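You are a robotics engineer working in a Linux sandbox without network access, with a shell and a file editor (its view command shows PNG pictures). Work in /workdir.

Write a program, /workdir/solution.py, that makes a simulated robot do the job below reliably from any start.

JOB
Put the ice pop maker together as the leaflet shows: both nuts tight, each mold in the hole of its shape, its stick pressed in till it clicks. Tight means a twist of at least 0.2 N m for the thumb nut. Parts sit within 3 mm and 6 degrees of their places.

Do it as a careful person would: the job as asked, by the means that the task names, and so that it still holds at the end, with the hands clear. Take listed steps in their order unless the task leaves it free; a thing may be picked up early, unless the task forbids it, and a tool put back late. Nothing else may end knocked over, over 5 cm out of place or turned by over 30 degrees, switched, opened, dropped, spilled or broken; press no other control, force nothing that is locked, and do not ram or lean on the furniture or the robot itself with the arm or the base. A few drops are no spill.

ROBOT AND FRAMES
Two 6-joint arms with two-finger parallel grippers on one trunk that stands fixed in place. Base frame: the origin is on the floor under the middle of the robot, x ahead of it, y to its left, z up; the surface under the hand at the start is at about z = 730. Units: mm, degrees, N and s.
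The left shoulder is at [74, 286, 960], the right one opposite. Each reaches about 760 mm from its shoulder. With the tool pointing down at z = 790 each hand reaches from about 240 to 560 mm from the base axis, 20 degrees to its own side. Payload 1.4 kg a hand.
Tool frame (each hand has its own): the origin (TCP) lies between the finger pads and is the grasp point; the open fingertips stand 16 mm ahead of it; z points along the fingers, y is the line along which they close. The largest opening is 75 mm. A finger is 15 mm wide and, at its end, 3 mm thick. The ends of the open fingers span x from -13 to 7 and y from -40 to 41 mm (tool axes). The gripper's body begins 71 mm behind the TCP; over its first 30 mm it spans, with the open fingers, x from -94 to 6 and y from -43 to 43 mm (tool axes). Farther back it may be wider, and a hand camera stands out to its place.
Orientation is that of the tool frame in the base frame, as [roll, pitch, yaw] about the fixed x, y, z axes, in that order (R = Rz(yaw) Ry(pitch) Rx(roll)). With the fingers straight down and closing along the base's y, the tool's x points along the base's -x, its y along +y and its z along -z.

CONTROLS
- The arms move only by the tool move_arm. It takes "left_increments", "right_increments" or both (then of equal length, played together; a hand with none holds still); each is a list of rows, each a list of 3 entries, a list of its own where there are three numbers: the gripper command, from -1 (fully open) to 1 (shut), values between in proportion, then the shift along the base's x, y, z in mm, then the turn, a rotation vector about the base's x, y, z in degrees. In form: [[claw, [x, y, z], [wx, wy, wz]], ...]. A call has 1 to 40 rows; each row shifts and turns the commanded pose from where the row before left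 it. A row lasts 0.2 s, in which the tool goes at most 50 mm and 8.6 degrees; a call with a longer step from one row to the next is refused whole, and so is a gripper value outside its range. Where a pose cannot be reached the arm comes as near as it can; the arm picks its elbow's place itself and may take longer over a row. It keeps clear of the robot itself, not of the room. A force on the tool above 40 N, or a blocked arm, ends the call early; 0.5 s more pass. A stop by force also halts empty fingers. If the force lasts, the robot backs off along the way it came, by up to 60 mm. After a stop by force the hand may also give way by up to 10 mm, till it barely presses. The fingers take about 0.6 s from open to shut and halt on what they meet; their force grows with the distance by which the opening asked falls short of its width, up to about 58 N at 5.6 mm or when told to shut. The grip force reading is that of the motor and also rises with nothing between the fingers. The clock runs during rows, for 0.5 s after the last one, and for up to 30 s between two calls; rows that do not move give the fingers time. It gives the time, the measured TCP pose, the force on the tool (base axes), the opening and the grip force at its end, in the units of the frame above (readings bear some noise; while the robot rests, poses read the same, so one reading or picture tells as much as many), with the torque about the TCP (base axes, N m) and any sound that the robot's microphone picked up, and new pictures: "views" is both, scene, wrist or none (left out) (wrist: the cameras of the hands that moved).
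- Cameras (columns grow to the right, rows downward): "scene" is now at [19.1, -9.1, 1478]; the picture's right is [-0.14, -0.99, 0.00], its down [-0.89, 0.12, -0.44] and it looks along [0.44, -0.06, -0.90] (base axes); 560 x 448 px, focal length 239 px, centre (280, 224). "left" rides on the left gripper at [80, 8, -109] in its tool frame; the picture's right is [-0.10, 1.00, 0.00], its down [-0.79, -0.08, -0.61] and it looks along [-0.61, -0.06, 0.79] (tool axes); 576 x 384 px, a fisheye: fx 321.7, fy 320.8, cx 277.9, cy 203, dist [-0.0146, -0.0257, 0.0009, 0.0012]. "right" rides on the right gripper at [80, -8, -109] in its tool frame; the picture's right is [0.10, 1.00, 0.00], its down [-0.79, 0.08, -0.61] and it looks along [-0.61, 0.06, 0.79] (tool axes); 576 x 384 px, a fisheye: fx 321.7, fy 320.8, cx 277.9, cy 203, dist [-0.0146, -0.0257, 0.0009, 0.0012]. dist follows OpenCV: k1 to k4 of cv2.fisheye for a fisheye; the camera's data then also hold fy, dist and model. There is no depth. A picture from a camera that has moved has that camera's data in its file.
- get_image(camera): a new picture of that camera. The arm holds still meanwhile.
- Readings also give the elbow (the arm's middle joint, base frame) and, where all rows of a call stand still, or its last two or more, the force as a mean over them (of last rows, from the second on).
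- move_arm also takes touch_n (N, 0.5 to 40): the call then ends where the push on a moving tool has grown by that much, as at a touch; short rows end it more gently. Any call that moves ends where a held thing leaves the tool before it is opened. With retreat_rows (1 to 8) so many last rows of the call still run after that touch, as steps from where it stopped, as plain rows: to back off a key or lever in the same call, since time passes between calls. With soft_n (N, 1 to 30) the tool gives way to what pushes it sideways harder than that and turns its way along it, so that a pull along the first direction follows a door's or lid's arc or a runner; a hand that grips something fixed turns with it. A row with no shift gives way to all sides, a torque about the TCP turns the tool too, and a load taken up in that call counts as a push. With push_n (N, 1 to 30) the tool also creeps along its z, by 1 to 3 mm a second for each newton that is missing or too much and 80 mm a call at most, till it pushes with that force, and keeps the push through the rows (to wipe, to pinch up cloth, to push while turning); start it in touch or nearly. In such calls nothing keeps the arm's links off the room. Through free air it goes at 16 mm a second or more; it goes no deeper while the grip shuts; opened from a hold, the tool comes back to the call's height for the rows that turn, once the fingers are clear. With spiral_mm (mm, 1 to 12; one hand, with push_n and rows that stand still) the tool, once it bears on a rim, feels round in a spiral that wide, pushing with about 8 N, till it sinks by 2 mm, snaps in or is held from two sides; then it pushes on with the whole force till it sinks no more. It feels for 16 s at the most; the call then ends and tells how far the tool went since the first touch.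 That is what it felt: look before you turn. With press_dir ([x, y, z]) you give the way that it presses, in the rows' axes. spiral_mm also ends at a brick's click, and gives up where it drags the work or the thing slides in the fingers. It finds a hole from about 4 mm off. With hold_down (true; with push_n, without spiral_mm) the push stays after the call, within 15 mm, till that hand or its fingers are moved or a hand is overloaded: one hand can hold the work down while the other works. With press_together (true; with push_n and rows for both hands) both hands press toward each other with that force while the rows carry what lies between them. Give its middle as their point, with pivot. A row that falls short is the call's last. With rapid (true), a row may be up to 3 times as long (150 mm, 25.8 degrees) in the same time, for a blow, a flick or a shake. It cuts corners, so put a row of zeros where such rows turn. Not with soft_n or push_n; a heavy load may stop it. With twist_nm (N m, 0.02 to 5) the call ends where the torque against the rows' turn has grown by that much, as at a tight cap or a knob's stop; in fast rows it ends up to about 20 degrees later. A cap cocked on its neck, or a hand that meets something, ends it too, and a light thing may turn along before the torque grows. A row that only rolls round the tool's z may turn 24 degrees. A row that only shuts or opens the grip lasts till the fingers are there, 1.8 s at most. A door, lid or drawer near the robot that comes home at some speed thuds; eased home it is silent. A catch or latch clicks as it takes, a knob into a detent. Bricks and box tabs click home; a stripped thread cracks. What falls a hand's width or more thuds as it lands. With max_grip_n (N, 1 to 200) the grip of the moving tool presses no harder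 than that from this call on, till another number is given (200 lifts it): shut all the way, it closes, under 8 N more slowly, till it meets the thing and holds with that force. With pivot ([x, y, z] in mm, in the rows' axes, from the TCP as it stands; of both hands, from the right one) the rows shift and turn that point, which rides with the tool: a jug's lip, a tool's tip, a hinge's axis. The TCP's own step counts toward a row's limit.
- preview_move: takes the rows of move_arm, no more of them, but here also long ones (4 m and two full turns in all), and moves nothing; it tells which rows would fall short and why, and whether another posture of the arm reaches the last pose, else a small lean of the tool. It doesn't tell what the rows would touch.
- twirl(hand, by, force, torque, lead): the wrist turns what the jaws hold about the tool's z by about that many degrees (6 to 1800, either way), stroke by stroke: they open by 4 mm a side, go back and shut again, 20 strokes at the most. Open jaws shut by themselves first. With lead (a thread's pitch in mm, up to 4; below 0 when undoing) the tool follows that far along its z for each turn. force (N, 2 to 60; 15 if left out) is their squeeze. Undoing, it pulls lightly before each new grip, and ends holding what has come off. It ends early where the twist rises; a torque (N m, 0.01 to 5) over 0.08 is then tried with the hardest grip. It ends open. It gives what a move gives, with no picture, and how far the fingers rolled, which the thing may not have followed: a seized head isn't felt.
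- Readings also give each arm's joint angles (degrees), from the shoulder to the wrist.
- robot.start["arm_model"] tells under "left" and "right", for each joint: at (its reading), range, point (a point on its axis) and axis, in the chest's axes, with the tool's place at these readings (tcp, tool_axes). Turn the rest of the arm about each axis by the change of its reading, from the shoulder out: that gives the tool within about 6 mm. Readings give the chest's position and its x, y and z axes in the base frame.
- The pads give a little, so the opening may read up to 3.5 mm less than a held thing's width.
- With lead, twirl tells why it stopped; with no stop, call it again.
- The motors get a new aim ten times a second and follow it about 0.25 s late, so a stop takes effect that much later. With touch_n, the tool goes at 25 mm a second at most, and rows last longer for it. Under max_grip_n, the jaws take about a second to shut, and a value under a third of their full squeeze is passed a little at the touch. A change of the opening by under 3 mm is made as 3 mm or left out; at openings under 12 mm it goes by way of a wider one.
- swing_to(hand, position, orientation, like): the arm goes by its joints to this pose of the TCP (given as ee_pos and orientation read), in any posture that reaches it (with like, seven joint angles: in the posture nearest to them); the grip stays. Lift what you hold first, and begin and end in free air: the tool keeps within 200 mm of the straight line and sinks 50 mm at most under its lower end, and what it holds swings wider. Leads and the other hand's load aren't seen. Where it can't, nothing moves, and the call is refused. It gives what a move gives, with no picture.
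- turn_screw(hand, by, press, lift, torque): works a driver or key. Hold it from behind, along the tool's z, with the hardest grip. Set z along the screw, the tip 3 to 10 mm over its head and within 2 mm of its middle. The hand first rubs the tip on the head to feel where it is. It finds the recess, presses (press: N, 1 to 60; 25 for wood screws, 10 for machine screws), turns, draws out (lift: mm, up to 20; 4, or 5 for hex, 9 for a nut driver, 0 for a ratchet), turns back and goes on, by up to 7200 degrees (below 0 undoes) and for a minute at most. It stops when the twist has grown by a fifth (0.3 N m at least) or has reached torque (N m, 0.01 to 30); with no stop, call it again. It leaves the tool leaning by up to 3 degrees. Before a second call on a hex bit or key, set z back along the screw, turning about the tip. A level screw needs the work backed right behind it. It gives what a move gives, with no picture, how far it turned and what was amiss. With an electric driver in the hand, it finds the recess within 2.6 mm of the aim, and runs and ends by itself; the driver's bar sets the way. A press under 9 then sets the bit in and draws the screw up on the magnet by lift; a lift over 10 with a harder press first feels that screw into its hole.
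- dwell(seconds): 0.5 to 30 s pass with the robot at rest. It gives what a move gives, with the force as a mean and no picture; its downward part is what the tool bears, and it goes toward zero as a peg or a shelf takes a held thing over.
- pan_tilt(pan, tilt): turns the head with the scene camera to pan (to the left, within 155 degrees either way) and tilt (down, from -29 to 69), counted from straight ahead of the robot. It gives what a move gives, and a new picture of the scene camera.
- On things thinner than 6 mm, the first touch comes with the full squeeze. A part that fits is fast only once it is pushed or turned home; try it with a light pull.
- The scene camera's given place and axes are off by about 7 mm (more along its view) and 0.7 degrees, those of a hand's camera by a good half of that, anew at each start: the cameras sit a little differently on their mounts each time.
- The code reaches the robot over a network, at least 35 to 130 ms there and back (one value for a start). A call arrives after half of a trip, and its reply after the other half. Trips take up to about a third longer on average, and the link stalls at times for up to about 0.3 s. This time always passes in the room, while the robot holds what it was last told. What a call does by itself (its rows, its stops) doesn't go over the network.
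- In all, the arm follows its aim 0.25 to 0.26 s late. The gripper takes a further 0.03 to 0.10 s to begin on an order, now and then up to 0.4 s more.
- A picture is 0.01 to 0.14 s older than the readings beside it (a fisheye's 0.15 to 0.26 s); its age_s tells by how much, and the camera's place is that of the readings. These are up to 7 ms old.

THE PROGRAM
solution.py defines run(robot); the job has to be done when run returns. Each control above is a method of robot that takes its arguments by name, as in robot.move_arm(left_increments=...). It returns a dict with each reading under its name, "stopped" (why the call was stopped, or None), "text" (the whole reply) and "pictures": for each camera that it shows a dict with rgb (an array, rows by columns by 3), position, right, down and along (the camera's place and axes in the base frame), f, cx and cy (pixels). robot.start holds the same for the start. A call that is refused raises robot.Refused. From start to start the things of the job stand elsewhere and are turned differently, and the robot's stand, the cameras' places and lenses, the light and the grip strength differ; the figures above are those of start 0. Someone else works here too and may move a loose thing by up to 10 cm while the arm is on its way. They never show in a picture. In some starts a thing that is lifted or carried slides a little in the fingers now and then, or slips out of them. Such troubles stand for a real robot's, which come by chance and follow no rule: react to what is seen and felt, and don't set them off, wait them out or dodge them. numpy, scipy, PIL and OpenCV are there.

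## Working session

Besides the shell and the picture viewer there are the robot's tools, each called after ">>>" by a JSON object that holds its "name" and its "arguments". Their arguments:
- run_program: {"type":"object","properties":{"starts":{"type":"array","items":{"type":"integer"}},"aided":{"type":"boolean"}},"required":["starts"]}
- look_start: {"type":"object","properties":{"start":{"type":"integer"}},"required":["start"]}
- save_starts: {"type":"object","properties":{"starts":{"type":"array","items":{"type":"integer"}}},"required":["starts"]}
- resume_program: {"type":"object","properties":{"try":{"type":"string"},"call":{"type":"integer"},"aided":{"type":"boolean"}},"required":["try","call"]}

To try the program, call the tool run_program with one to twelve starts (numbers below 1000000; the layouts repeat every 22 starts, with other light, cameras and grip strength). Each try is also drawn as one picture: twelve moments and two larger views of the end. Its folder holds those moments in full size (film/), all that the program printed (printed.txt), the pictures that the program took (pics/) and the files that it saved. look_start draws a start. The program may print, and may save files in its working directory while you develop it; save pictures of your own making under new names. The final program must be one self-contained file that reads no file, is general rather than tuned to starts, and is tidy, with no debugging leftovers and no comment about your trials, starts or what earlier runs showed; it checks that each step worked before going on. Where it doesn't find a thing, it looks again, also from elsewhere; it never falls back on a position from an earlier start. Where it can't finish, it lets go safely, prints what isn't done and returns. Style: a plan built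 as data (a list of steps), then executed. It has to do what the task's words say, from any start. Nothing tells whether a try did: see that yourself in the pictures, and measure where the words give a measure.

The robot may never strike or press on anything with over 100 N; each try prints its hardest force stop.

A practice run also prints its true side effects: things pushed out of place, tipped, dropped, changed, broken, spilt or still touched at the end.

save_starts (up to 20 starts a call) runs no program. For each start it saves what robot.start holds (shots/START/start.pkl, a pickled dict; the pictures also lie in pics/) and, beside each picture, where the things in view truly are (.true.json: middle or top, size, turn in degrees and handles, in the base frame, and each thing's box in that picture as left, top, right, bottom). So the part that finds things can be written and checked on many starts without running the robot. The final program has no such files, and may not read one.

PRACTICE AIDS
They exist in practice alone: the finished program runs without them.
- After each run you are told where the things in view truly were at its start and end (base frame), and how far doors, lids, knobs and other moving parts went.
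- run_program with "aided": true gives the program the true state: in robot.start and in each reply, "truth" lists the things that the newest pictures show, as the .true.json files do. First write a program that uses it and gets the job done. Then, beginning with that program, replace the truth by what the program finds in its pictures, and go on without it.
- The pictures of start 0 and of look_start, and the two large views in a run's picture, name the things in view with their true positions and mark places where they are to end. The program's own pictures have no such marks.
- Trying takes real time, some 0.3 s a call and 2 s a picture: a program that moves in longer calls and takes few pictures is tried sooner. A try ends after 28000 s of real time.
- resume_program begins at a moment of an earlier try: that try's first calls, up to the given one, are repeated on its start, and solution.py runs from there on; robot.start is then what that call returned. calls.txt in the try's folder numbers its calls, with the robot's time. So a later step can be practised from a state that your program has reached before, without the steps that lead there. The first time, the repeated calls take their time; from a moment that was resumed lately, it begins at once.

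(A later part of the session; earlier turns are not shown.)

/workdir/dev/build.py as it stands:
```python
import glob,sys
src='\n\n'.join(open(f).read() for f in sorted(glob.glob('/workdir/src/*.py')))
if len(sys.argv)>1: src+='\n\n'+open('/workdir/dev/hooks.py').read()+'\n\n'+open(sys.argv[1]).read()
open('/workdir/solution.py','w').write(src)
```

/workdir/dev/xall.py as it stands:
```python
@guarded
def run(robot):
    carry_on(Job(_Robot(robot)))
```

```bash
cd /workdir && cat src/d_world.py
```

```text
# ------------------------------------------------------------------ the estimate of arms and things

LEVEL = np.array([1, 1, 0, 0, 0, 1.0])
BALL = unit(block((-1, 0, 1), (-1, 0, 1), (-1, 0, 1))[np.arange(27) != 13])


def read_pose(reply, hand):
    R = Rotation.from_euler("xyz", reply[hand + "_orientation"], degrees=True).as_matrix()
    return pose(R, reply[hand + "_ee_pos"])


@functools.lru_cache(maxsize=None)
def clouds(shape):
    return [np.vstack([solid.corners, solid.skin(60)[0]]) for solid in shape.solids]


class Arm:
    """An arm's readings, and the errors that lie between them and the truth."""

    FOOT, ZERO, MOUNT, FLEX, PLAY, DRIFT = (slice(6 * k, 6 * k + 6) for k in range(6))
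    TYPICAL = np.r_[np.zeros(18), 0, 0.04, 0.03, 0.28, 0.35, 0, 0.135, 0.17, 0.17, 0.14, 0.18, 0.05, np.zeros(6)]
    SPREAD = np.r_[9, 9, 9, 0.7, 0.7, 0.7, 1, 1.2, 1.2, 3, 3, 3, 3, 3, 3, 0.4, 0.4, 0.4,
                   0, 0.015, 0.02, 0.12, 0.2, 0, 0.04, 0.08, 0.08, 0.06, 0.06, 0.04, 0.04, 0.03, 0.04, 0.07, 0.07, 0.07]
    BENDING = np.array([0.15, 0.15, 0.2, 0.35, 0.35, 0.35])
    MASSES = np.array([1.4, 1.0, 0.45, 0.4, 0.7])

    def __init__(self, hand, first, reply):
        self.hand, self.slot = hand, np.arange(first, first + 36)
        self.errors = self.TYPICAL.copy()
        self.q, self.slack = joints(hand, read_pose(reply, hand))[0], np.zeros(6)
        self.load, self.span = None, 0.0
        self.read(reply)

    def read(self, reply):
        """Takes a reply's readings; returns how far the joints went."""
        self.reading, self.opening = read_pose(reply, self.hand), reply[self.hand + "_gripper_width"]
        travel = joints(self.hand, self.reading)[0] - self.q
        self.q, self.slack = self.q + travel, np.clip(self.slack + travel / 0.135, -1, 1)
        return norm(travel)

    def strains(self, q, slack):
        """The torque of gravity on each joint, and the side of its play at which the joint rests."""
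        T, points, axes = links(self.hand, q)
        centres = np.vstack([(points[1:5] + points[2:]) / 2, apply(T, (-40, 0, -90))])
        weights = np.triu(np.tile(self.MASSES, (6, 1)), -1) * 9.81e-3
        arms = weights @ centres - weights.sum(1)[:, None] * points
        torques = axes[:, 1] * arms[:, 0] - axes[:, 0] * arms[:, 1]
        side = np.tanh(torques / 0.1)
        return torques, side - (1 - abs(side)) * slack

    def bias(self, q, slack):
        torques, side = self.strains(q, slack)
        e = self.errors
        return e[self.ZERO] + e[self.DRIFT] + e[self.FLEX] * torques + e[self.PLAY] * side

    @property
    def foot(self):
        return twist(self.errors[self.FOOT], ARM_FOOT[self.hand])

    def true(self, q, slack):
        return self.foot @ links(self.hand, q + self.bias(q, slack))[0]

    @property
    def T(self):
        return self.true(self.q, self.slack)

    def nearly(self, q):
        """The tool's true poses at some joint readings, near enough for planning."""
        return self.foot @ links(self.hand, q + self.offset)[0]

    def balls(self, q):
        return apply(self.foot, arm_balls(self.hand, q + self.offset).reshape(-1, 3)).reshape(*q.shape[:-1], -1, 3)

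    @property
    def offset(self):
        return self.bias(self.q, self.slack)

    def solve(self, T):
        """The joint readings, near enough for planning, at which the tool is truly at T, and their room."""
        q, room = joints(self.hand, invert(self.foot) @ T)
        q = q - self.offset
        return q, np.minimum(room, np.minimum(q - JOINT_RANGE[:, 0], JOINT_RANGE[:, 1] - q).min(-1))

    def reading_for(self, T):
        """What the arm will read when its tool has gone from here to the true pose T."""
        true = joints(self.hand, invert(self.foot) @ T)[0]
        way = true - self.q - self.bias(self.q, self.slack)
        slack = np.clip(self.slack + way / 0.06, -1, 1)
        return links(self.hand, true - self.bias(self.q + way, slack))[0]

    def jacobian(self, about):
        """How the errors shift and turn the tool, about a point."""
        _, points, axes = links(self.hand, self.q + self.errors[self.ZERO])
        each = np.c_[np.cross(axes, about - points) * RAD, axes].T
        torques, side = self.strains(self.q, self.slack)
        return np.hstack([carried(ARM_FOOT[self.hand], about), each, np.zeros((6, 6)), each * torques, each * side, each])

    def fingers(self):
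        return [(FINGERS[side], self.T @ pose(at=Y * side * self.opening / 2)) for side in (1, -1)]


class Body:
    """A thing at pose T. While a hand holds it, grip is its pose in the tool's frame.

    Evidence is how much of its edges the last pictures should show, support the share that they did show.
    Once it is built in, home names its place.
    """

    def __init__(self, kind, slot):
        self.kind, self.shape, self.slot = kind, SHAPES[kind], slot
        self.T, self.arm, self.grip = np.eye(4), None, None
        self.support = self.evidence = self.bore = 0.0
        self.doubted, self.home = False, None

    @property
    def centre(self):
        return apply(self.T, self.shape.centre)


class World:
    """Arms, scene camera and things, with the covariance of their errors (a Kalman filter)."""

    CAMERA = np.arange(72, 78)

    def __init__(self, reply):
        self.arms = {hand: Arm(hand, 36 * k, reply) for k, hand in enumerate(HANDS)}
        self.scene, self.bodies = np.zeros(6), []
        self.table, self.floor = np.array([[150.0, -700], [800, 700]]), TABLE
        self.casts = {name: [] for name in ("scene", *HANDS)}
        self.P = np.diag(np.r_[Arm.SPREAD, Arm.SPREAD, 5, 5, 8, 0.7, 0.7, 0.7] ** 2)
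        self.add("platform", np.eye(4), np.array([1, 1, 2, 0.1, 0.1, 0.1]))

    def read(self, reply):
        for arm in self.arms.values():
            kept, i = math.exp(-arm.read(reply) / 20), arm.slot[Arm.DRIFT]
            arm.errors[Arm.DRIFT] *= kept
            self.P[i] *= kept
            self.P[:, i] *= kept
            self.P[i, i] += (1 - kept ** 2) * Arm.SPREAD[Arm.DRIFT] ** 2
        self.refresh()

    def refresh(self):
        for body in self.bodies:
            if body.arm:
                body.T = body.arm.T @ body.grip

    def all(self, kind):
        return [body for body in self.bodies if kind in body.kind]

    def one(self, kind):
        return next(iter(self.all(kind)), None)

    def add(self, kind, T, spread):
        body = Body(kind, len(self.P) + np.arange(6))
        self.P = np.pad(self.P, (0, 6))
        self.bodies.append(body)
        self.put(body, T, spread)
        return body

    def remove(self, body):
        kept = np.setdiff1d(np.arange(len(self.P)), body.slot)
        self.P = self.P[np.ix_(kept, kept)]
        self.bodies.remove(body)
        for other in self.bodies:
            other.slot = np.searchsorted(kept, other.slot)

    def put(self, body, T, spread, arm=None, axes=np.eye(3), about=None):
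        """Starts a thing's estimate anew, at rest or in an arm's hand."""
        if body.arm and body.arm.load is body:
            body.arm.load = None
        body.T, body.arm = T, arm
        if arm:
            body.grip, arm.load, arm.span = invert(arm.T) @ T, body, arm.opening
        self.P[body.slot] = self.P[:, body.slot] = 0
        self.loosen([body], spread, axes, about)

    def pass_to(self, body, arm):
        """Notes that a thing rides with an arm from now on, or with none."""
        before = self.jacobian(body, body.centre)
        if body.arm and body.arm.load is body:
            body.arm.load = None
        body.arm = arm
        if arm:
            body.grip, arm.load, arm.span = invert(arm.T) @ body.T, body, arm.opening
        after, G = self.jacobian(body, body.centre), np.eye(len(self.P))
        G[body.slot] += np.linalg.solve(after[:, body.slot], before - after)
        self.P = G @ self.P @ G.T

    def tie(self, body, T, holder, spread, axes, about):
        """Takes in that an arm or a thing keeps a thing at T, give or take spread along and about some axes."""
        H = self.jacobian(body, about)
        if isinstance(holder, Arm):
            H[:, holder.slot] -= holder.jacobian(about)
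        else:
            H -= self.jacobian(holder, about)
        way = T @ invert(body.T)
        self.learn(in_axes(axes.T) @ H, in_axes(axes.T) @ np.r_[apply(way, about) - about, turn_of(way[:3, :3])], spread)

    def jolt(self, arm):
        """Allows that an arm bends under a load, or springs back from one."""
        i = arm.slot[Arm.DRIFT]
        self.P[i, i] += Arm.BENDING ** 2

    def loosen(self, bodies, spread, axes=np.eye(3), about=None):
        """Allows that things may have shifted and turned together by about that much."""
        G = np.zeros((len(self.P), 6))
        for body in bodies:
            lever = carried(bodies[0].centre if about is None else about, body.centre)
            G[body.slot] = in_axes(body.T[:3, :3].T) @ lever @ in_axes(axes) * spread
        self.P += G @ G.T

    def jacobian(self, body, about):
        """How the errors shift and turn a thing, about a point."""
        H = np.zeros((6, len(self.P)))
        H[:, body.slot] = carried(body.centre, about) @ in_axes(body.T[:3, :3])
        if body.arm:
            H[:, body.arm.slot] = body.arm.jacobian(about)
        return H

    def camera_jacobian(self, picture, about, moving=True):
        H, arm = np.zeros((6, len(self.P))), self.arms.get(picture.name)
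        if arm and moving:
            H[:, arm.slot] = arm.jacobian(about)
        slot = arm.slot[Arm.MOUNT] if arm else self.CAMERA
        H[:, slot] = carried(picture.T[:3, 3], about) @ in_axes(picture.T[:3, :3])
        return H

    def correct(self, change):
        for arm in self.arms.values():
            arm.errors += change[arm.slot]
        self.scene += change[self.CAMERA]
        for body in self.bodies:
            own = twist(change[body.slot], body.shape.centre)
            body.T = body.T @ own
            if body.arm:
                body.grip = body.grip @ own
        self.refresh()

    def learn(self, H, surprise, noise):
        """Takes in that H times the errors is known to be surprise, give or take noise."""
        gain = np.linalg.solve(H @ self.P @ H.T + np.diag(np.square(noise)), H @ self.P).T
        self.correct(gain @ surprise)
        self.P -= gain @ H @ self.P

    def picture(self, name, data):
        """A picture just taken, with the robot's own parts in it marked."""
        picture = Picture(name, data)
        if name in self.arms:
            arm = self.arms[name]
            picture.q, picture.slack, picture.tool = arm.q, arm.slack, arm.T
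            picture.mount = invert(arm.reading) @ picture.told
        self.aim(picture)
        self.mask(picture)
        self.balance(picture)
        return picture

    def balance(self, picture):
        """Takes a camera's colour cast out, going by the robot's own grey parts."""
        if picture.name in self.arms:
            patch = block((7,), np.linspace(8, 13, 5), np.linspace(-50, -28, 12))
            fingers = zip(self.arms[picture.name].fingers(), (1, -1))
            grey = np.vstack([apply(T, patch * (1, side, 1)) for (_, T), side in fingers])
        else:
            grey = block(np.linspace(60, 140, 8), np.linspace(-200, 200, 30), (859,))
        colours = sample(picture.rgb, picture.pixels(grey)[None])[0]
        self.casts[picture.name].append(np.median(colours / (colours.mean(1, keepdims=True) + 1e-3), 0))
        picture.rgb /= np.median(self.casts[picture.name], 0).clip(0.85, 1.15).astype(np.float32)

    def aim(self, picture):
        arm = self.arms.get(picture.name)
        if arm:
            picture.T = arm.true(picture.q, picture.slack) @ picture.mount @ twist(arm.errors[Arm.MOUNT])
        else:
            picture.T = picture.told @ twist(self.scene)

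    def mask(self, picture):
        picture.cover[:] = FAR
        for arm in self.arms.values():
            own = arm.hand == picture.name
            pieces = arm.fingers() + [(PALM, arm.T), (CAMERA, arm.T)][:1 if own else 2]
            picture.hide([apply(T, cloud) for shape, T in pieces for cloud in clouds(shape)], 2 if own else 3)
            if not own:
                picture.hide([centre + BALL * ARM_BALL for centre in arm.balls(arm.q)], 3)

    def sights(self, pictures, bodies, current, with_fingers):
        """For each thing in each picture: the thing, its edges, its pose, and how the errors move it there."""
        for picture in pictures:
            self.aim(picture)
            for body in bodies:
                others = [(other.shape, other.T) for other in self.bodies if other is not body]
                edges = Edges(picture, body.shape, body.T, others)
                if edges.weights.sum() > 4:
                    H = self.jacobian(body, body.centre)
                    yield body, edges, body.T, H - self.camera_jacobian(picture, body.centre) * current
            if with_fingers and picture.name in self.arms:
                for shape, T in self.arms[picture.name].fingers():
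                    bare = copy.copy(picture)
                    bare.cover = np.full_like(picture.cover, FAR)
                    edges = Edges(bare, shape, T, [])
                    edges.keep(edges.by_colour & (shape.points[edges.index, 2] > -25))
                    yield None, edges, T, -self.camera_jacobian(picture, apply(T, shape.centre), moving=False)

    def fit(self, pictures, bodies=None, current=True, with_fingers=False):
        """Refines the estimate by the edges in pictures; those that are not current leave the arms alone."""
        bodies = [body for body in self.bodies if body.kind != "leaflet"] if bodies is None else bodies
        total, limit, absent = np.zeros(len(self.P)), 40.0, []
        for body in bodies:
            body.support = body.evidence = 0.0
        for _ in range(6):
            sights = [sight for sight in self.sights(pictures, bodies, current, with_fingers) if sight[0] not in absent]
            if not sights:
                self.correct(-total)
                return
            H = np.vstack([np.vstack([sight[3], np.zeros(len(self.P))]) for sight in sights])
            own = [0.12, 0.12, 0.12, 0.12, 0.12, 0.12, 0.2] if current else [0.6, 0.6, 0.6, 0.3, 0.3, 0.3, 0.2]
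            S = H @ self.P @ H.T + np.diag(np.tile(own, len(sights)) ** 2)
            blocks = [slice(7 * k, 7 * k + 7) for k in range(len(sights))]
            for (_, edges, T, _), k in zip(sights, blocks):
                edges.search(T, S[k, k], limit)
            pull, strength, supports = anneal([sight[1] for sight in sights], blocks, S, H @ total)
            change = self.P @ H.T @ pull - total
            self.correct(change)
            total += change
            moved = max(abs(sight[1].jacobian @ (H[k] @ change)).max() for sight, k in zip(sights, blocks))
            for body in set(sight[0] for sight in sights) - {None}:
                mine = np.array([each for sight, each in zip(sights, supports) if sight[0] is body])
                body.support, body.evidence = mine[:, 0].sum() / mine[:, 1].sum(), mine[:, 1].sum()
            unseen = [body for body in bodies if body not in absent and body.evidence and body.support < 0.3]
            if limit < 40:
                absent += unseen
            if moved < 1.5 and not unseen:
                break
            limit = float(np.clip(moved, 3, limit / 2))
        self.P -= self.P @ H.T @ np.linalg.solve(np.eye(len(S)) + strength @ S, strength) @ H @ self.P
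        self.P = (self.P + self.P.T) / 2
        for picture in pictures:
            self.aim(picture)

    def refit(self, pictures, body):
        """Seeks the edges of a thing at rest farther off, and takes what is found if it matches well."""
        part, start, least, P = body.kind in PARTS, body.T, body.evidence / 2, self.P.copy()
        best = max(body.support, 0.55), start, body.support, body.evidence, P
        for shift in [np.zeros(3)] if part else block((0, -35, 35), (0, -25, 25), (0,)):
            self.P = P.copy()
            self.put(body, shifted(start, shift), np.array([4, 4, 2, 4, 4, 6] if part else [12, 12, 0.5, 0.1, 0.1, 3]))
            self.fit(pictures, [body], current=False)
            if body.support > best[0] and body.evidence >= least:
                best = body.support, body.T, body.support, body.evidence, self.P
        _, body.T, body.support, body.evidence, self.P = best

    def built(self):
        return [body for body in self.bodies if body.home]

    def shake(self, amount=1.0):
        """Allows that the assembly has slid on the table, and rocked on its stands."""
        base, built = self.one("base"), self.built()
        self.loosen([base] + built, amount * np.array([1, 1, 0.05, 0.02, 0.02, 0.5]))
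        self.loosen(built, amount * np.array([0.4, 0.4, 0.15, 0.5, 0.2, 0.1]), base.T[:3, :3], base.centre)
        for body in built:
            self.loosen([body], np.full(6, 0.15 * math.sqrt(amount)))

    def visible(self, picture, points):
        eye = picture.T[:3, 3]
        distances, rays = norm(points - eye), unit(points - eye)
        seen = picture.shows(picture.pixels(points), distances)
        for body in self.bodies:
            seen &= depth_of(body.shape, body.T, eye, rays) > distances - 1.5
        return seen

    def coloured(self, picture, body):
        """The share of a thing's visible side that has its colour in a picture."""
        points = apply(body.T, body.shape.skin(120)[0])
        points = points[self.visible(picture, points)]
        if len(points) < 12:
            return 1.0
        least, drop = COLOURS[body.shape.colour][1:]
        values = feature(body.shape.colour, sample(picture.rgb, picture.pixels(points)[None]))
        return (values > least - drop / 3).mean()

    def watch(self, pictures):
        """Follows things that have shifted a little, and casts doubt on those that are gone."""
        for _ in range(2):
            evidence = sum(body.evidence for body in self.built())
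            if evidence > 60 and sum(body.support * body.evidence for body in self.built()) < 0.5 * evidence:
                self.shake(6)
                self.fit(pictures, [self.one("base")] + self.built())
        for body in self.bodies:
            part = body.kind in PARTS
            if body.kind in FIXTURES or body.evidence < (25 if part else 150) or body.support > 0.35:
                continue
            if not body.arm:
                self.refit(pictures, body)
            if part and body.support < 0.3:
                body.doubted |= min(self.coloured(picture, body) for picture in pictures) < 0.6
            body.doubted |= body.support < 0.15 and not part

    def turn_up(self, pictures, nut):
        """Turns a nut's model over if the pictures show its bore on top; tells whether it did."""
        for picture in pictures:
            eye = apply(invert(nut.T), picture.T[:3, 3])
            under = eye[2] < NUT_TOP / 2
            height = 0 if under else NUT_TOP
            points = apply(nut.T, np.vstack([ring(2 * r, 2 * r, r, height) for r in (1, 3, 8)]))
            pixels_a_mm = abs(eye[2] - height) / (eye @ eye) * picture.focal[0]
            if pixels_a_mm > 0.35 and self.visible(picture, points).all():
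                middle, inner, outer = sample(picture.rgb, picture.pixels(points)[None])[0, :, 2].reshape(3, -1)
                dark = min(middle.min(), inner.min()) < 0.62 * np.median(outer)
                nut.bore += pixels_a_mm * (3 if dark else -1) * (1 if under else -1)
        if nut.bore < 0:
            self.put(nut, nut.T @ pose(rot(X, 180), NUT_TOP * Z), np.array([1, 1, 1, 2, 2, 2.0]))
            nut.bore *= -1
            return True
        return False


def anneal(all_edges, blocks, S, already):
    """Matches edges ever more strictly. S is the covariance of their shifts, already what was applied."""
    shift, strength, drive = np.zeros(len(S)), np.zeros_like(S), np.zeros(len(S))
    for share in np.linspace(0, 1, 9):
        supports = []
        for edges, k in zip(all_edges, blocks):
            J, spread = edges.jacobian, (0.55 * edges.reach) ** (1 - share) * 0.7 ** share
            found, weights = edges.match(J @ shift[k], spread)
            supports.append((weights.sum(), edges.weights.sum()))
            weights = weights * ramp(weights.sum() / edges.weights.sum(), 0.15, 0.5) / spread ** 2
            strength[k, k] = J.T @ (J * weights[:, None])
            drive[k] = J.T @ (weights * found) + strength[k, k] @ already[k]
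        pull = np.linalg.solve(np.eye(len(S)) + strength @ S, drive)
        shift = S @ pull - already
    return pull, strength, supports
```

```bash
cd /workdir && python3 dev/build.py dev/xall.py && python3 -c "
import solution" && wc solution.py && cat src/b_things.py
```

```text
  2816  16868 140524 solution.py
# ------------------------------------------------------------------ the things and the robot

TABLE = 730.0
FORMS = {"round": ("red", 40, 40, 20), "square": ("yellow", 36, 36, 8), "flat": ("green", 48, 26, 8)}
HOLES = [(form, side * np.array([x, 43.0, 0])) for form, x in (("round", 66), ("square", 0), ("flat", -66))
         for side in (1, -1)]
STUD_X, SOCKET_FLOOR, SOCKET_TOP, STAND_TOP, STUD_TOP, PLATE_TOP = 118.0, 20.0, 35.0, 71.0, 88.0, 5.0
COLLAR, MOLD_TOP, PLUG, CAP, STICK_TOP, NUT_TOP = 72.2, 89.0, 55.4, 62.4, 108.0, 18.5
BOARD_TOP, RACK_TOP = 8.0, 71.4
RACK_HOLES = [np.array([x, y, RACK_TOP]) for x in (-75, 0, 75) for y in (15, 90)]


def section(form, grown, z, centre=(0, 0)):
    length, width, radius = FORMS[form][1:]
    return ring(length + 2 * grown, width + 2 * grown, radius + grown, z, centre)


def loft(form, *levels):
    return np.vstack([section(form, grown, z) for grown, z in levels])


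def mold_shape(form):
    solids = [loft(form, (-4.6, 0), (0, COLLAR)), loft(form, (0, COLLAR), (0, MOLD_TOP)),
              loft(form, (4, COLLAR), (4, COLLAR + 2.7))]
    return Shape(FORMS[form][0], solids, rims=[section(form, -2.1, MOLD_TOP)])


def stick_shape(form):
    outline = [(7.6, CAP + 4)] + [(2.8 + 7.8 * math.cos(a), 99.9 + 7.8 * math.sin(a))
                                  for a in np.linspace(0, math.pi / 2, 5)]
    handle = np.vstack([block((-x, x), (-5.5, 5.5), (z,)) for x, z in outline])
    plug = loft(form, (-4.7, PLUG), (-3, PLUG + 2.5), (-3, CAP))
    return Shape(FORMS[form][0], [slab(10, 3, 0, PLUG), plug, loft(form, (2, CAP), (2, CAP + 4)), handle])


def plate_shape():
    return Shape("white", [slab(272, 154, 0, PLATE_TOP, 12), slab(46, 10, PLATE_TOP, 22)],
                 rims=[ring(6.8, 6.8, 3.4, PLATE_TOP, (x, 0)) for x in (STUD_X, -STUD_X)],
                 holes=[section(form, 0.5, PLATE_TOP, at) for form, at in HOLES], step=4)


def base_shape():
    body = [ring(280 - 2 * inset, 160 - 2 * inset, max(7 - inset, 0.5), z)
            for inset, low in ((0, 9), (1.2, 4.5), (4.5, 1.2), (9, 0)) for z in (low, 22.5 - low)]
    sockets = [(x, 0) for x in (STUD_X, -STUD_X)]
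    return Shape("sky", [np.vstack(body)] + [slab(21, 65, 22.5, SOCKET_TOP, 0, at) for at in sockets],
                 rims=[ring(14, 58, 0, SOCKET_TOP, at) for at in sockets])


def rack_shape():
    solids = [slab(288.5, 269, 0, BOARD_TOP), block((-110, 110), (-20, 125), (RACK_TOP - 4.5, RACK_TOP))]
    solids += [block((102 * end, 110 * end), (-20, 125), (BOARD_TOP, RACK_TOP - 4.5)) for end in (1, -1)]
    solids += [slab(66.8, 22.5, BOARD_TOP, 20.4, 0, (x, -80)) for x in (0, 95)]
    return Shape("wood", solids, rims=[ring(14.6, 14.6, 7.3, RACK_TOP, at) for at in RACK_HOLES], step=5)


SHAPES = {
    "base": base_shape(),
    "plate": plate_shape(),
    "rack": rack_shape(),
    "board": Shape("wood", [slab(288.5, 278.5, 0, BOARD_TOP)]
                   + [slab(10, 120, BOARD_TOP, 20, 0, (x, 65)) for x in (100, -100)], step=5),
    "leaflet": Shape("white", [np.vstack([block((0, 4), (-210, 210), (2,)), block((157, 161), (-210, 210), (260,))])],
                     step=10),
    "platform": Shape("dark", [block((-80, 162), (-432, 432), (794, 859))], step=10,
                      fitted=lambda points: (points[:, 0] > 161) & (abs(points[:, 1]) < 400)),
    "stand": Shape("white", [slab(12.2, 56, 0, STAND_TOP), slab(5, 5, STAND_TOP, STUD_TOP, 2.5)]),
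    "nut": Shape("blue", [slab(25, 25, 0, NUT_TOP, 12.5)]),
    **{form + " mold": mold_shape(form) for form in FORMS},
    **{form + " stick": stick_shape(form) for form in FORMS},
}
FIXTURES = ("leaflet", "platform")
PARTS = [kind for kind in SHAPES if kind not in ("base", "rack", "board", "plate", *FIXTURES)]
SHAPES["assembly"] = Shape("white", [slab(272, 154, 22, 96, 12), slab(184, 130, 96, 158, 12)], step=8)


def finger_shape(side):
    """A finger in the tool's frame, its pad in the plane y = 0."""
    levels = [block(xs, (side * inner, side * outer), (z,)) for z, xs, inner, outer in (
        (15.5, (-4.5, 5.8), 0, 2.6), (12.5, (-8.5, 5.9), 0, 3.3), (-7.6, (-23, 5.1), 0, 7.2),
        (-33, (-53.2, 7), 3.1, 14.8), (-47, (-85, 7.5), 4, 21), (-66, (-94, 8), 4, 23))]
    return Shape("dark", [np.vstack(pair) for pair in zip(levels, levels[1:])], step=1.5)


ARM_BALL, UPPER_BALLS = 44.0, 10
FINGERS = {side: finger_shape(side) for side in (1, -1)}
PALM = Shape("dark", [block((-94, 6), (-44, 44), (-84, -58)), block((-94, -74), (-20, 20), (-106, -84)),
                      slab(60, 60, -170, -84, 30, (-44, 0))], step=8)
CAMERA = Shape("dark", [block((62, 96), (-25, 25), (-134, -99)), block((-20, 62), (-16, 16), (-128, -108))], step=8)
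MAST = Shape("dark", [slab(80, 80, 860, 1500, 40, (-26, 0))], step=50)


def arm_balls(hand, q):
    """The centres of balls that fill an arm, each of radius ARM_BALL."""
    _, points, axes = links(hand, q)
    foot, shoulder, elbow, bend, wrist, _ = np.moveaxis(points, -2, 0)
    along = unit(bend - elbow)
    knuckle = elbow + 58 * np.cross(along, axes[..., 1, :]) + 14 * along
    spans = ((foot - 60 * Z, shoulder, 2), (shoulder, elbow, 8), (elbow, knuckle, 2), (knuckle, bend, 8),
             (bend, wrist, 3), (wrist, wrist + 45 * SIDE[hand] * axes[..., 4, :], 2))
    return np.concatenate([np.linspace(a, b, count, axis=-2) for a, b, count in spans], -2)
```

```bash
cd /workdir && df -h . | tail -1 && du -sh runs && free -m
```

```text
/dev/vda        252G  3.3G   78G   4% /
1.2G	runs
               total        used        free      shared  buff/cache   available
Mem:            3984         345        3610          13         253        3638
Swap:              0           0           0
```

>>> {"name": "run_program", "arguments": {"starts": [0,3,9,15,21], "aided": true}}

```text
start 0: the program ran to its end; ended at 2157 s after 1013 calls; force stops 0; side effects: none; picture: runs/021_start0/film.png
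truly, at the start (base frame, mm): freezer base middle [440.0, -65.0, 747.0], turned -90.0 degrees; end stand middle [390.0, -450.0, 782.0], turned -90.0 degrees; end stand middle [485.0, -450.0, 782.0], turned -90.0 degrees; mold plate middle [390.0, 310.0, 761.0], turned 0.0 degrees; round mold middle [300.0, 200.0, 782.0], turned 0.0 degrees; round mold middle [300.0, 138.0, 782.0], turned 0.0 degrees; square mold middle [390.0, 200.0, 782.0], turned 0.0 degrees; square mold middle [390.0, 138.0, 782.0], turned 0.0 degrees; flat mold middle [480.0, 200.0, 782.0], turned 0.0 degrees; flat mold middle [480.0, 138.0, 782.0], turned 0.0 degrees; thumb nut middle [253.0, -460.0, 747.0], turned -173.0 degrees; thumb nut middle [247.0, -303.0, 747.0], turned -158.0 degrees; round pop stick middle [397.0, -408.0, 762.0], turned -39.0 degrees; round pop stick middle [243.0, -398.0, 761.0], turned -180.0 degrees; square pop stick middle [465.0, -355.0, 800.0], turned -90.0 degrees; square pop stick middle [200.0, -249.0, 753.0], turned 176.0 degrees
truly, at the end (base frame, mm): freezer base middle [441.0, -63.0, 747.0], turned -90.0 degrees; end stand middle [398.0, -181.0, 798.0], turned -90.0 degrees; end stand middle [398.0, 55.0, 798.0], turned -90.0 degrees; mold plate middle [362.0, -62.0, 807.0], turned -90.0 degrees; round mold middle [323.0, 5.0, 759.0], turned 178.0 degrees; round mold middle [403.0, -129.0, 837.0], turned -92.0 degrees; square mold middle [323.0, -64.0, 758.0], turned -88.0 degrees; square mold middle [404.0, -62.0, 838.0], turned -91.0 degrees; flat mold middle [401.0, 4.0, 836.0], turned -90.0 degrees; flat mold middle [372.0, -128.0, 762.0], turned -89.0 degrees; thumb nut middle [359.0, -181.0, 809.0], turned 11.0 degrees; thumb nut middle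 [359.0, 55.0, 809.0], turned -20.0 degrees; round pop stick middle [397.0, -408.0, 762.0], turned -39.0 degrees; round pop stick middle [369.0, -128.0, 850.0], turned 88.0 degrees; square pop stick middle [369.0, -62.0, 850.0], turned 89.0 degrees; square pop stick middle [200.0, -250.0, 753.0], turned 175.0 degrees
2
    if s.__dict__.get('fails',0)>MAXFAILS: raise RuntimeError('too many failures')
                                           ^^^^^^^^^^^^^^^^^^^^^^^^^^^^^^^^^^^^^^^
RuntimeError: too many failures

start 3: the program ran to its end; ended at 1920 s after 966 calls; force stops 0; side effects: pop stick flat is still touched; picture: runs/021_start3/film.png
truly, at the start (base frame, mm): freezer base middle [562.0, -61.0, 747.0], turned -88.0 degrees; end stand middle [540.0, -450.0, 782.0], turned -90.0 degrees; end stand middle [635.0, -450.0, 782.0], turned -90.0 degrees; mold plate middle [540.0, 310.0, 761.0], turned 0.0 degrees; round mold middle [450.0, 200.0, 782.0], turned 0.0 degrees; round mold middle [427.0, 118.0, 782.0], turned -92.0 degrees; square mold middle [540.0, 200.0, 782.0], turned 0.0 degrees; square mold middle [540.0, 138.0, 782.0], turned 0.0 degrees; flat mold middle [630.0, 200.0, 782.0], turned 0.0 degrees; flat mold middle [630.0, 138.0, 782.0], turned 0.0 degrees; thumb nut middle [383.0, -475.0, 744.0], turned 150.0 degrees; thumb nut middle [414.0, -338.0, 747.0], turned 18.0 degrees; round pop stick middle [470.0, -440.0, 762.0], turned 83.0 degrees; round pop stick middle [465.0, -355.0, 800.0], turned -90.0 degrees; square pop stick middle [615.0, -355.0, 800.0], turned -90.0 degrees; square pop stick middle [358.0, -275.0, 753.0], turned 175.0 degrees
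truly, at the end (base frame, mm): freezer base middle [428.0, -68.0, 747.0], turned -100.0 degrees; end stand middle [448.0, 48.0, 794.0], turned -100.0 degrees; end stand middle [408.0, -184.0, 794.0], turned -100.0 degrees; mold plate middle [428.0, -68.0, 831.0], turned -99.0 degrees; round mold middle [397.0, 3.0, 797.0], turned -38.0 degrees; round mold middle [459.0, -141.0, 797.0], turned -159.0 degrees; square mold middle [385.0, -61.0, 797.0], turned -99.0 degrees; square mold middle [470.0, -76.0, 797.0], turned 82.0 degrees; flat mold middle [375.0, -127.0, 797.0], turned -99.0 degrees; flat mold middle [189.0, -491.0, 957.0], turned 140.0 degrees; thumb nut middle [408.0, -184.0, 834.0], turned -102.0 degrees; thumb nut middle [448.0, 48.0, 834.0], turned -47.0 degrees; round pop stick middle [470.0, -440.0, 762.0], turned 83.0 degrees; round pop stick middle [459.0, -141.0, 834.0], turned 71.0 degrees; square pop stick middle [470.0, -76.0, 834.0], turned -98.0 degrees; square pop stick middle [358.0, -275.0, 753.0], turned 175.0 degrees
left ['place far flat mold', 'plug far flat stick', 'plug near round stick'] fails 8 t 1919.5

start 9: the program ran to its end; ended at 2085 s after 1074 calls; force stops 0; side effects: none; picture: runs/021_start9/film.png
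truly, at the start (base frame, mm): freezer base middle [540.0, -65.0, 747.0], turned -90.0 degrees; end stand middle [490.0, -450.0, 782.0], turned -90.0 degrees; end stand middle [585.0, -450.0, 782.0], turned -90.0 degrees; mold plate middle [490.0, 310.0, 761.0], turned 0.0 degrees; round mold middle [400.0, 200.0, 782.0], turned 0.0 degrees; round mold middle [400.0, 138.0, 782.0], turned 0.0 degrees; square mold middle [490.0, 200.0, 782.0], turned 0.0 degrees; square mold middle [470.0, 126.0, 782.0], turned -178.0 degrees; flat mold middle [580.0, 200.0, 782.0], turned 0.0 degrees; flat mold middle [580.0, 138.0, 782.0], turned 0.0 degrees; thumb nut middle [334.0, -319.0, 744.0], turned -8.0 degrees; thumb nut middle [366.0, -272.0, 747.0], turned 84.0 degrees; round pop stick middle [490.0, -280.0, 800.0], turned -90.0 degrees; round pop stick middle [433.0, -393.0, 762.0], turned 34.0 degrees; square pop stick middle [565.0, -355.0, 800.0], turned -90.0 degrees; square pop stick middle [415.0, -280.0, 800.0], turned -90.0 degrees
truly, at the end (base frame, mm): freezer base middle [429.0, -65.0, 747.0], turned -91.0 degrees; end stand middle [425.0, -183.0, 794.0], turned -92.0 degrees; mold plate middle [429.0, -65.0, 831.0], turned -91.0 degrees; round mold middle [387.0, 3.0, 797.0], turned -34.0 degrees; round mold middle [470.0, -132.0, 797.0], turned -63.0 degrees; square mold middle [386.0, -64.0, 797.0], turned -91.0 degrees; square mold middle [471.0, -66.0, 797.0], turned 179.0 degrees; flat mold middle [483.0, -394.0, 752.0], turned -92.0 degrees; flat mold middle [385.0, -130.0, 797.0], turned -91.0 degrees; thumb nut middle [425.0, -183.0, 834.0], turned 122.0 degrees; thumb nut middle [431.0, 53.0, 834.0], turned -4.0 degrees; round pop stick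 middle [470.0, -132.0, 834.0], turned 88.0 degrees; round pop stick middle [429.0, -319.0, 762.0], turned 155.0 degrees; square pop stick middle [579.0, -342.0, 800.0], turned -95.0 degrees; square pop stick middle [471.0, -66.0, 834.0], turned -91.0 degrees; flat pop stick middle [418.0, -388.0, 755.0], turned 149.0 degrees
2
    if s.__dict__.get('fails',0)>MAXFAILS: raise RuntimeError('too many failures')
                                           ^^^^^^^^^^^^^^^^^^^^^^^^^^^^^^^^^^^^^^^
RuntimeError: too many failures

start 15: the program ran to its end; ended at 2420 s after 1142 calls; force stops 0; side effects: pop stick flat is still touched; picture: runs/021_start15/film.png
truly, at the start (base frame, mm): freezer base middle [440.0, -165.0, 747.0], turned -90.0 degrees; end stand middle [390.0, -550.0, 782.0], turned -90.0 degrees; end stand middle [485.0, -550.0, 782.0], turned -90.0 degrees; mold plate middle [390.0, 210.0, 761.0], turned 0.0 degrees; round mold middle [300.0, 100.0, 782.0], turned 0.0 degrees; round mold middle [300.0, 38.0, 782.0], turned 0.0 degrees; square mold middle [390.0, 100.0, 782.0], turned 0.0 degrees; square mold middle [390.0, 38.0, 782.0], turned 0.0 degrees; flat mold middle [480.0, 100.0, 782.0], turned 0.0 degrees; flat mold middle [480.0, 38.0, 782.0], turned 0.0 degrees; thumb nut middle [231.0, -571.0, 739.0], turned -3.0 degrees; thumb nut middle [300.0, -582.0, 747.0], turned -97.0 degrees; round pop stick middle [390.0, -380.0, 800.0], turned -90.0 degrees; round pop stick middle [273.0, -447.0, 799.0], turned -84.0 degrees; square pop stick middle [465.0, -455.0, 800.0], turned -90.0 degrees; square pop stick middle [315.0, -380.0, 800.0], turned -90.0 degrees
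truly, at the end (base frame, mm): freezer base middle [429.0, -161.0, 747.0], turned -87.0 degrees; end stand middle [422.0, -43.0, 794.0], turned -87.0 degrees; end stand middle [436.0, -279.0, 794.0], turned -87.0 degrees; mold plate middle [428.0, -161.0, 831.0], turned 93.0 degrees; round mold middle [380.0, -98.0, 797.0], turned 61.0 degrees; round mold middle [475.0, -225.0, 797.0], turned -95.0 degrees; square mold middle [386.0, -164.0, 797.0], turned -87.0 degrees; square mold middle [471.0, -159.0, 797.0], turned -87.0 degrees; flat mold middle [389.0, -230.0, 797.0], turned 93.0 degrees; flat mold middle [162.0, 459.0, 971.0], turned -124.0 degrees; thumb nut middle [422.0, -43.0, 834.0], turned -69.0 degrees; thumb nut middle [436.0, -279.0, 834.0], turned 76.0 degrees; round pop stick middle [475.0, -225.0, 834.0], turned 83.0 degrees; round pop stick middle [273.0, -447.0, 799.0], turned -84.0 degrees; square pop stick middle [465.0, -455.0, 800.0], turned -90.0 degrees; square pop stick middle [471.0, -159.0, 834.0], turned 93.0 degrees
left ['place far flat mold', 'plug far flat stick', 'plug near round stick'] fails 14 t 2419.7

start 21: the program ran to its end; ended at 545 s after 227 calls; force stops 0; side effects: none; picture: runs/021_start21/film.png
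truly, at the start (base frame, mm): freezer base middle [440.0, -115.0, 747.0], turned -90.0 degrees; end stand middle [379.0, -502.0, 782.0], turned -91.0 degrees; end stand middle [474.0, -504.0, 782.0], turned -91.0 degrees; mold plate middle [390.0, 260.0, 761.0], turned 0.0 degrees; round mold middle [300.0, 150.0, 782.0], turned 0.0 degrees; round mold middle [328.0, 68.0, 782.0], turned -13.0 degrees; square mold middle [390.0, 150.0, 782.0], turned 0.0 degrees; square mold middle [390.0, 88.0, 782.0], turned 0.0 degrees; flat mold middle [480.0, 150.0, 782.0], turned 0.0 degrees; flat mold middle [480.0, 88.0, 782.0], turned 0.0 degrees; thumb nut middle [222.0, -304.0, 743.0], turned -99.0 degrees; thumb nut middle [276.0, -500.0, 747.0], turned 83.0 degrees; round pop stick middle [381.0, -332.0, 800.0], turned -91.0 degrees; round pop stick middle [244.0, -427.0, 762.0], turned 145.0 degrees; square pop stick middle [455.0, -409.0, 800.0], turned -91.0 degrees; square pop stick middle [306.0, -331.0, 800.0], turned -91.0 degrees
truly, at the end (base frame, mm): freezer base middle [399.0, -111.0, 747.0], turned -87.0 degrees; end stand middle [392.0, 6.0, 794.0], turned -87.0 degrees; end stand middle [406.0, -229.0, 794.0], turned -87.0 degrees; mold plate middle [399.0, -112.0, 831.0], turned 94.0 degrees; round mold middle [300.0, 150.0, 782.0], turned 0.0 degrees; round mold middle [328.0, 68.0, 782.0], turned -13.0 degrees; square mold middle [390.0, 150.0, 782.0], turned 0.0 degrees; square mold middle [390.0, 88.0, 782.0], turned 0.0 degrees; flat mold middle [480.0, 150.0, 782.0], turned 0.0 degrees; flat mold middle [480.0, 88.0, 782.0], turned 0.0 degrees; thumb nut middle [222.0, -304.0, 743.0], turned -99.0 degrees; thumb nut middle [406.0, -229.0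, 834.0], turned 159.0 degrees; round pop stick middle [381.0, -332.0, 800.0], turned -91.0 degrees; round pop stick middle [244.0, -427.0, 762.0], turned 145.0 degrees; square pop stick middle [455.0, -409.0, 800.0], turned -91.0 degrees; square pop stick middle [306.0, -331.0, 800.0], turned -91.0 degrees
left ['screw left nut', 'place far round mold', 'place far square mold'] fails 10 t 544.7
```

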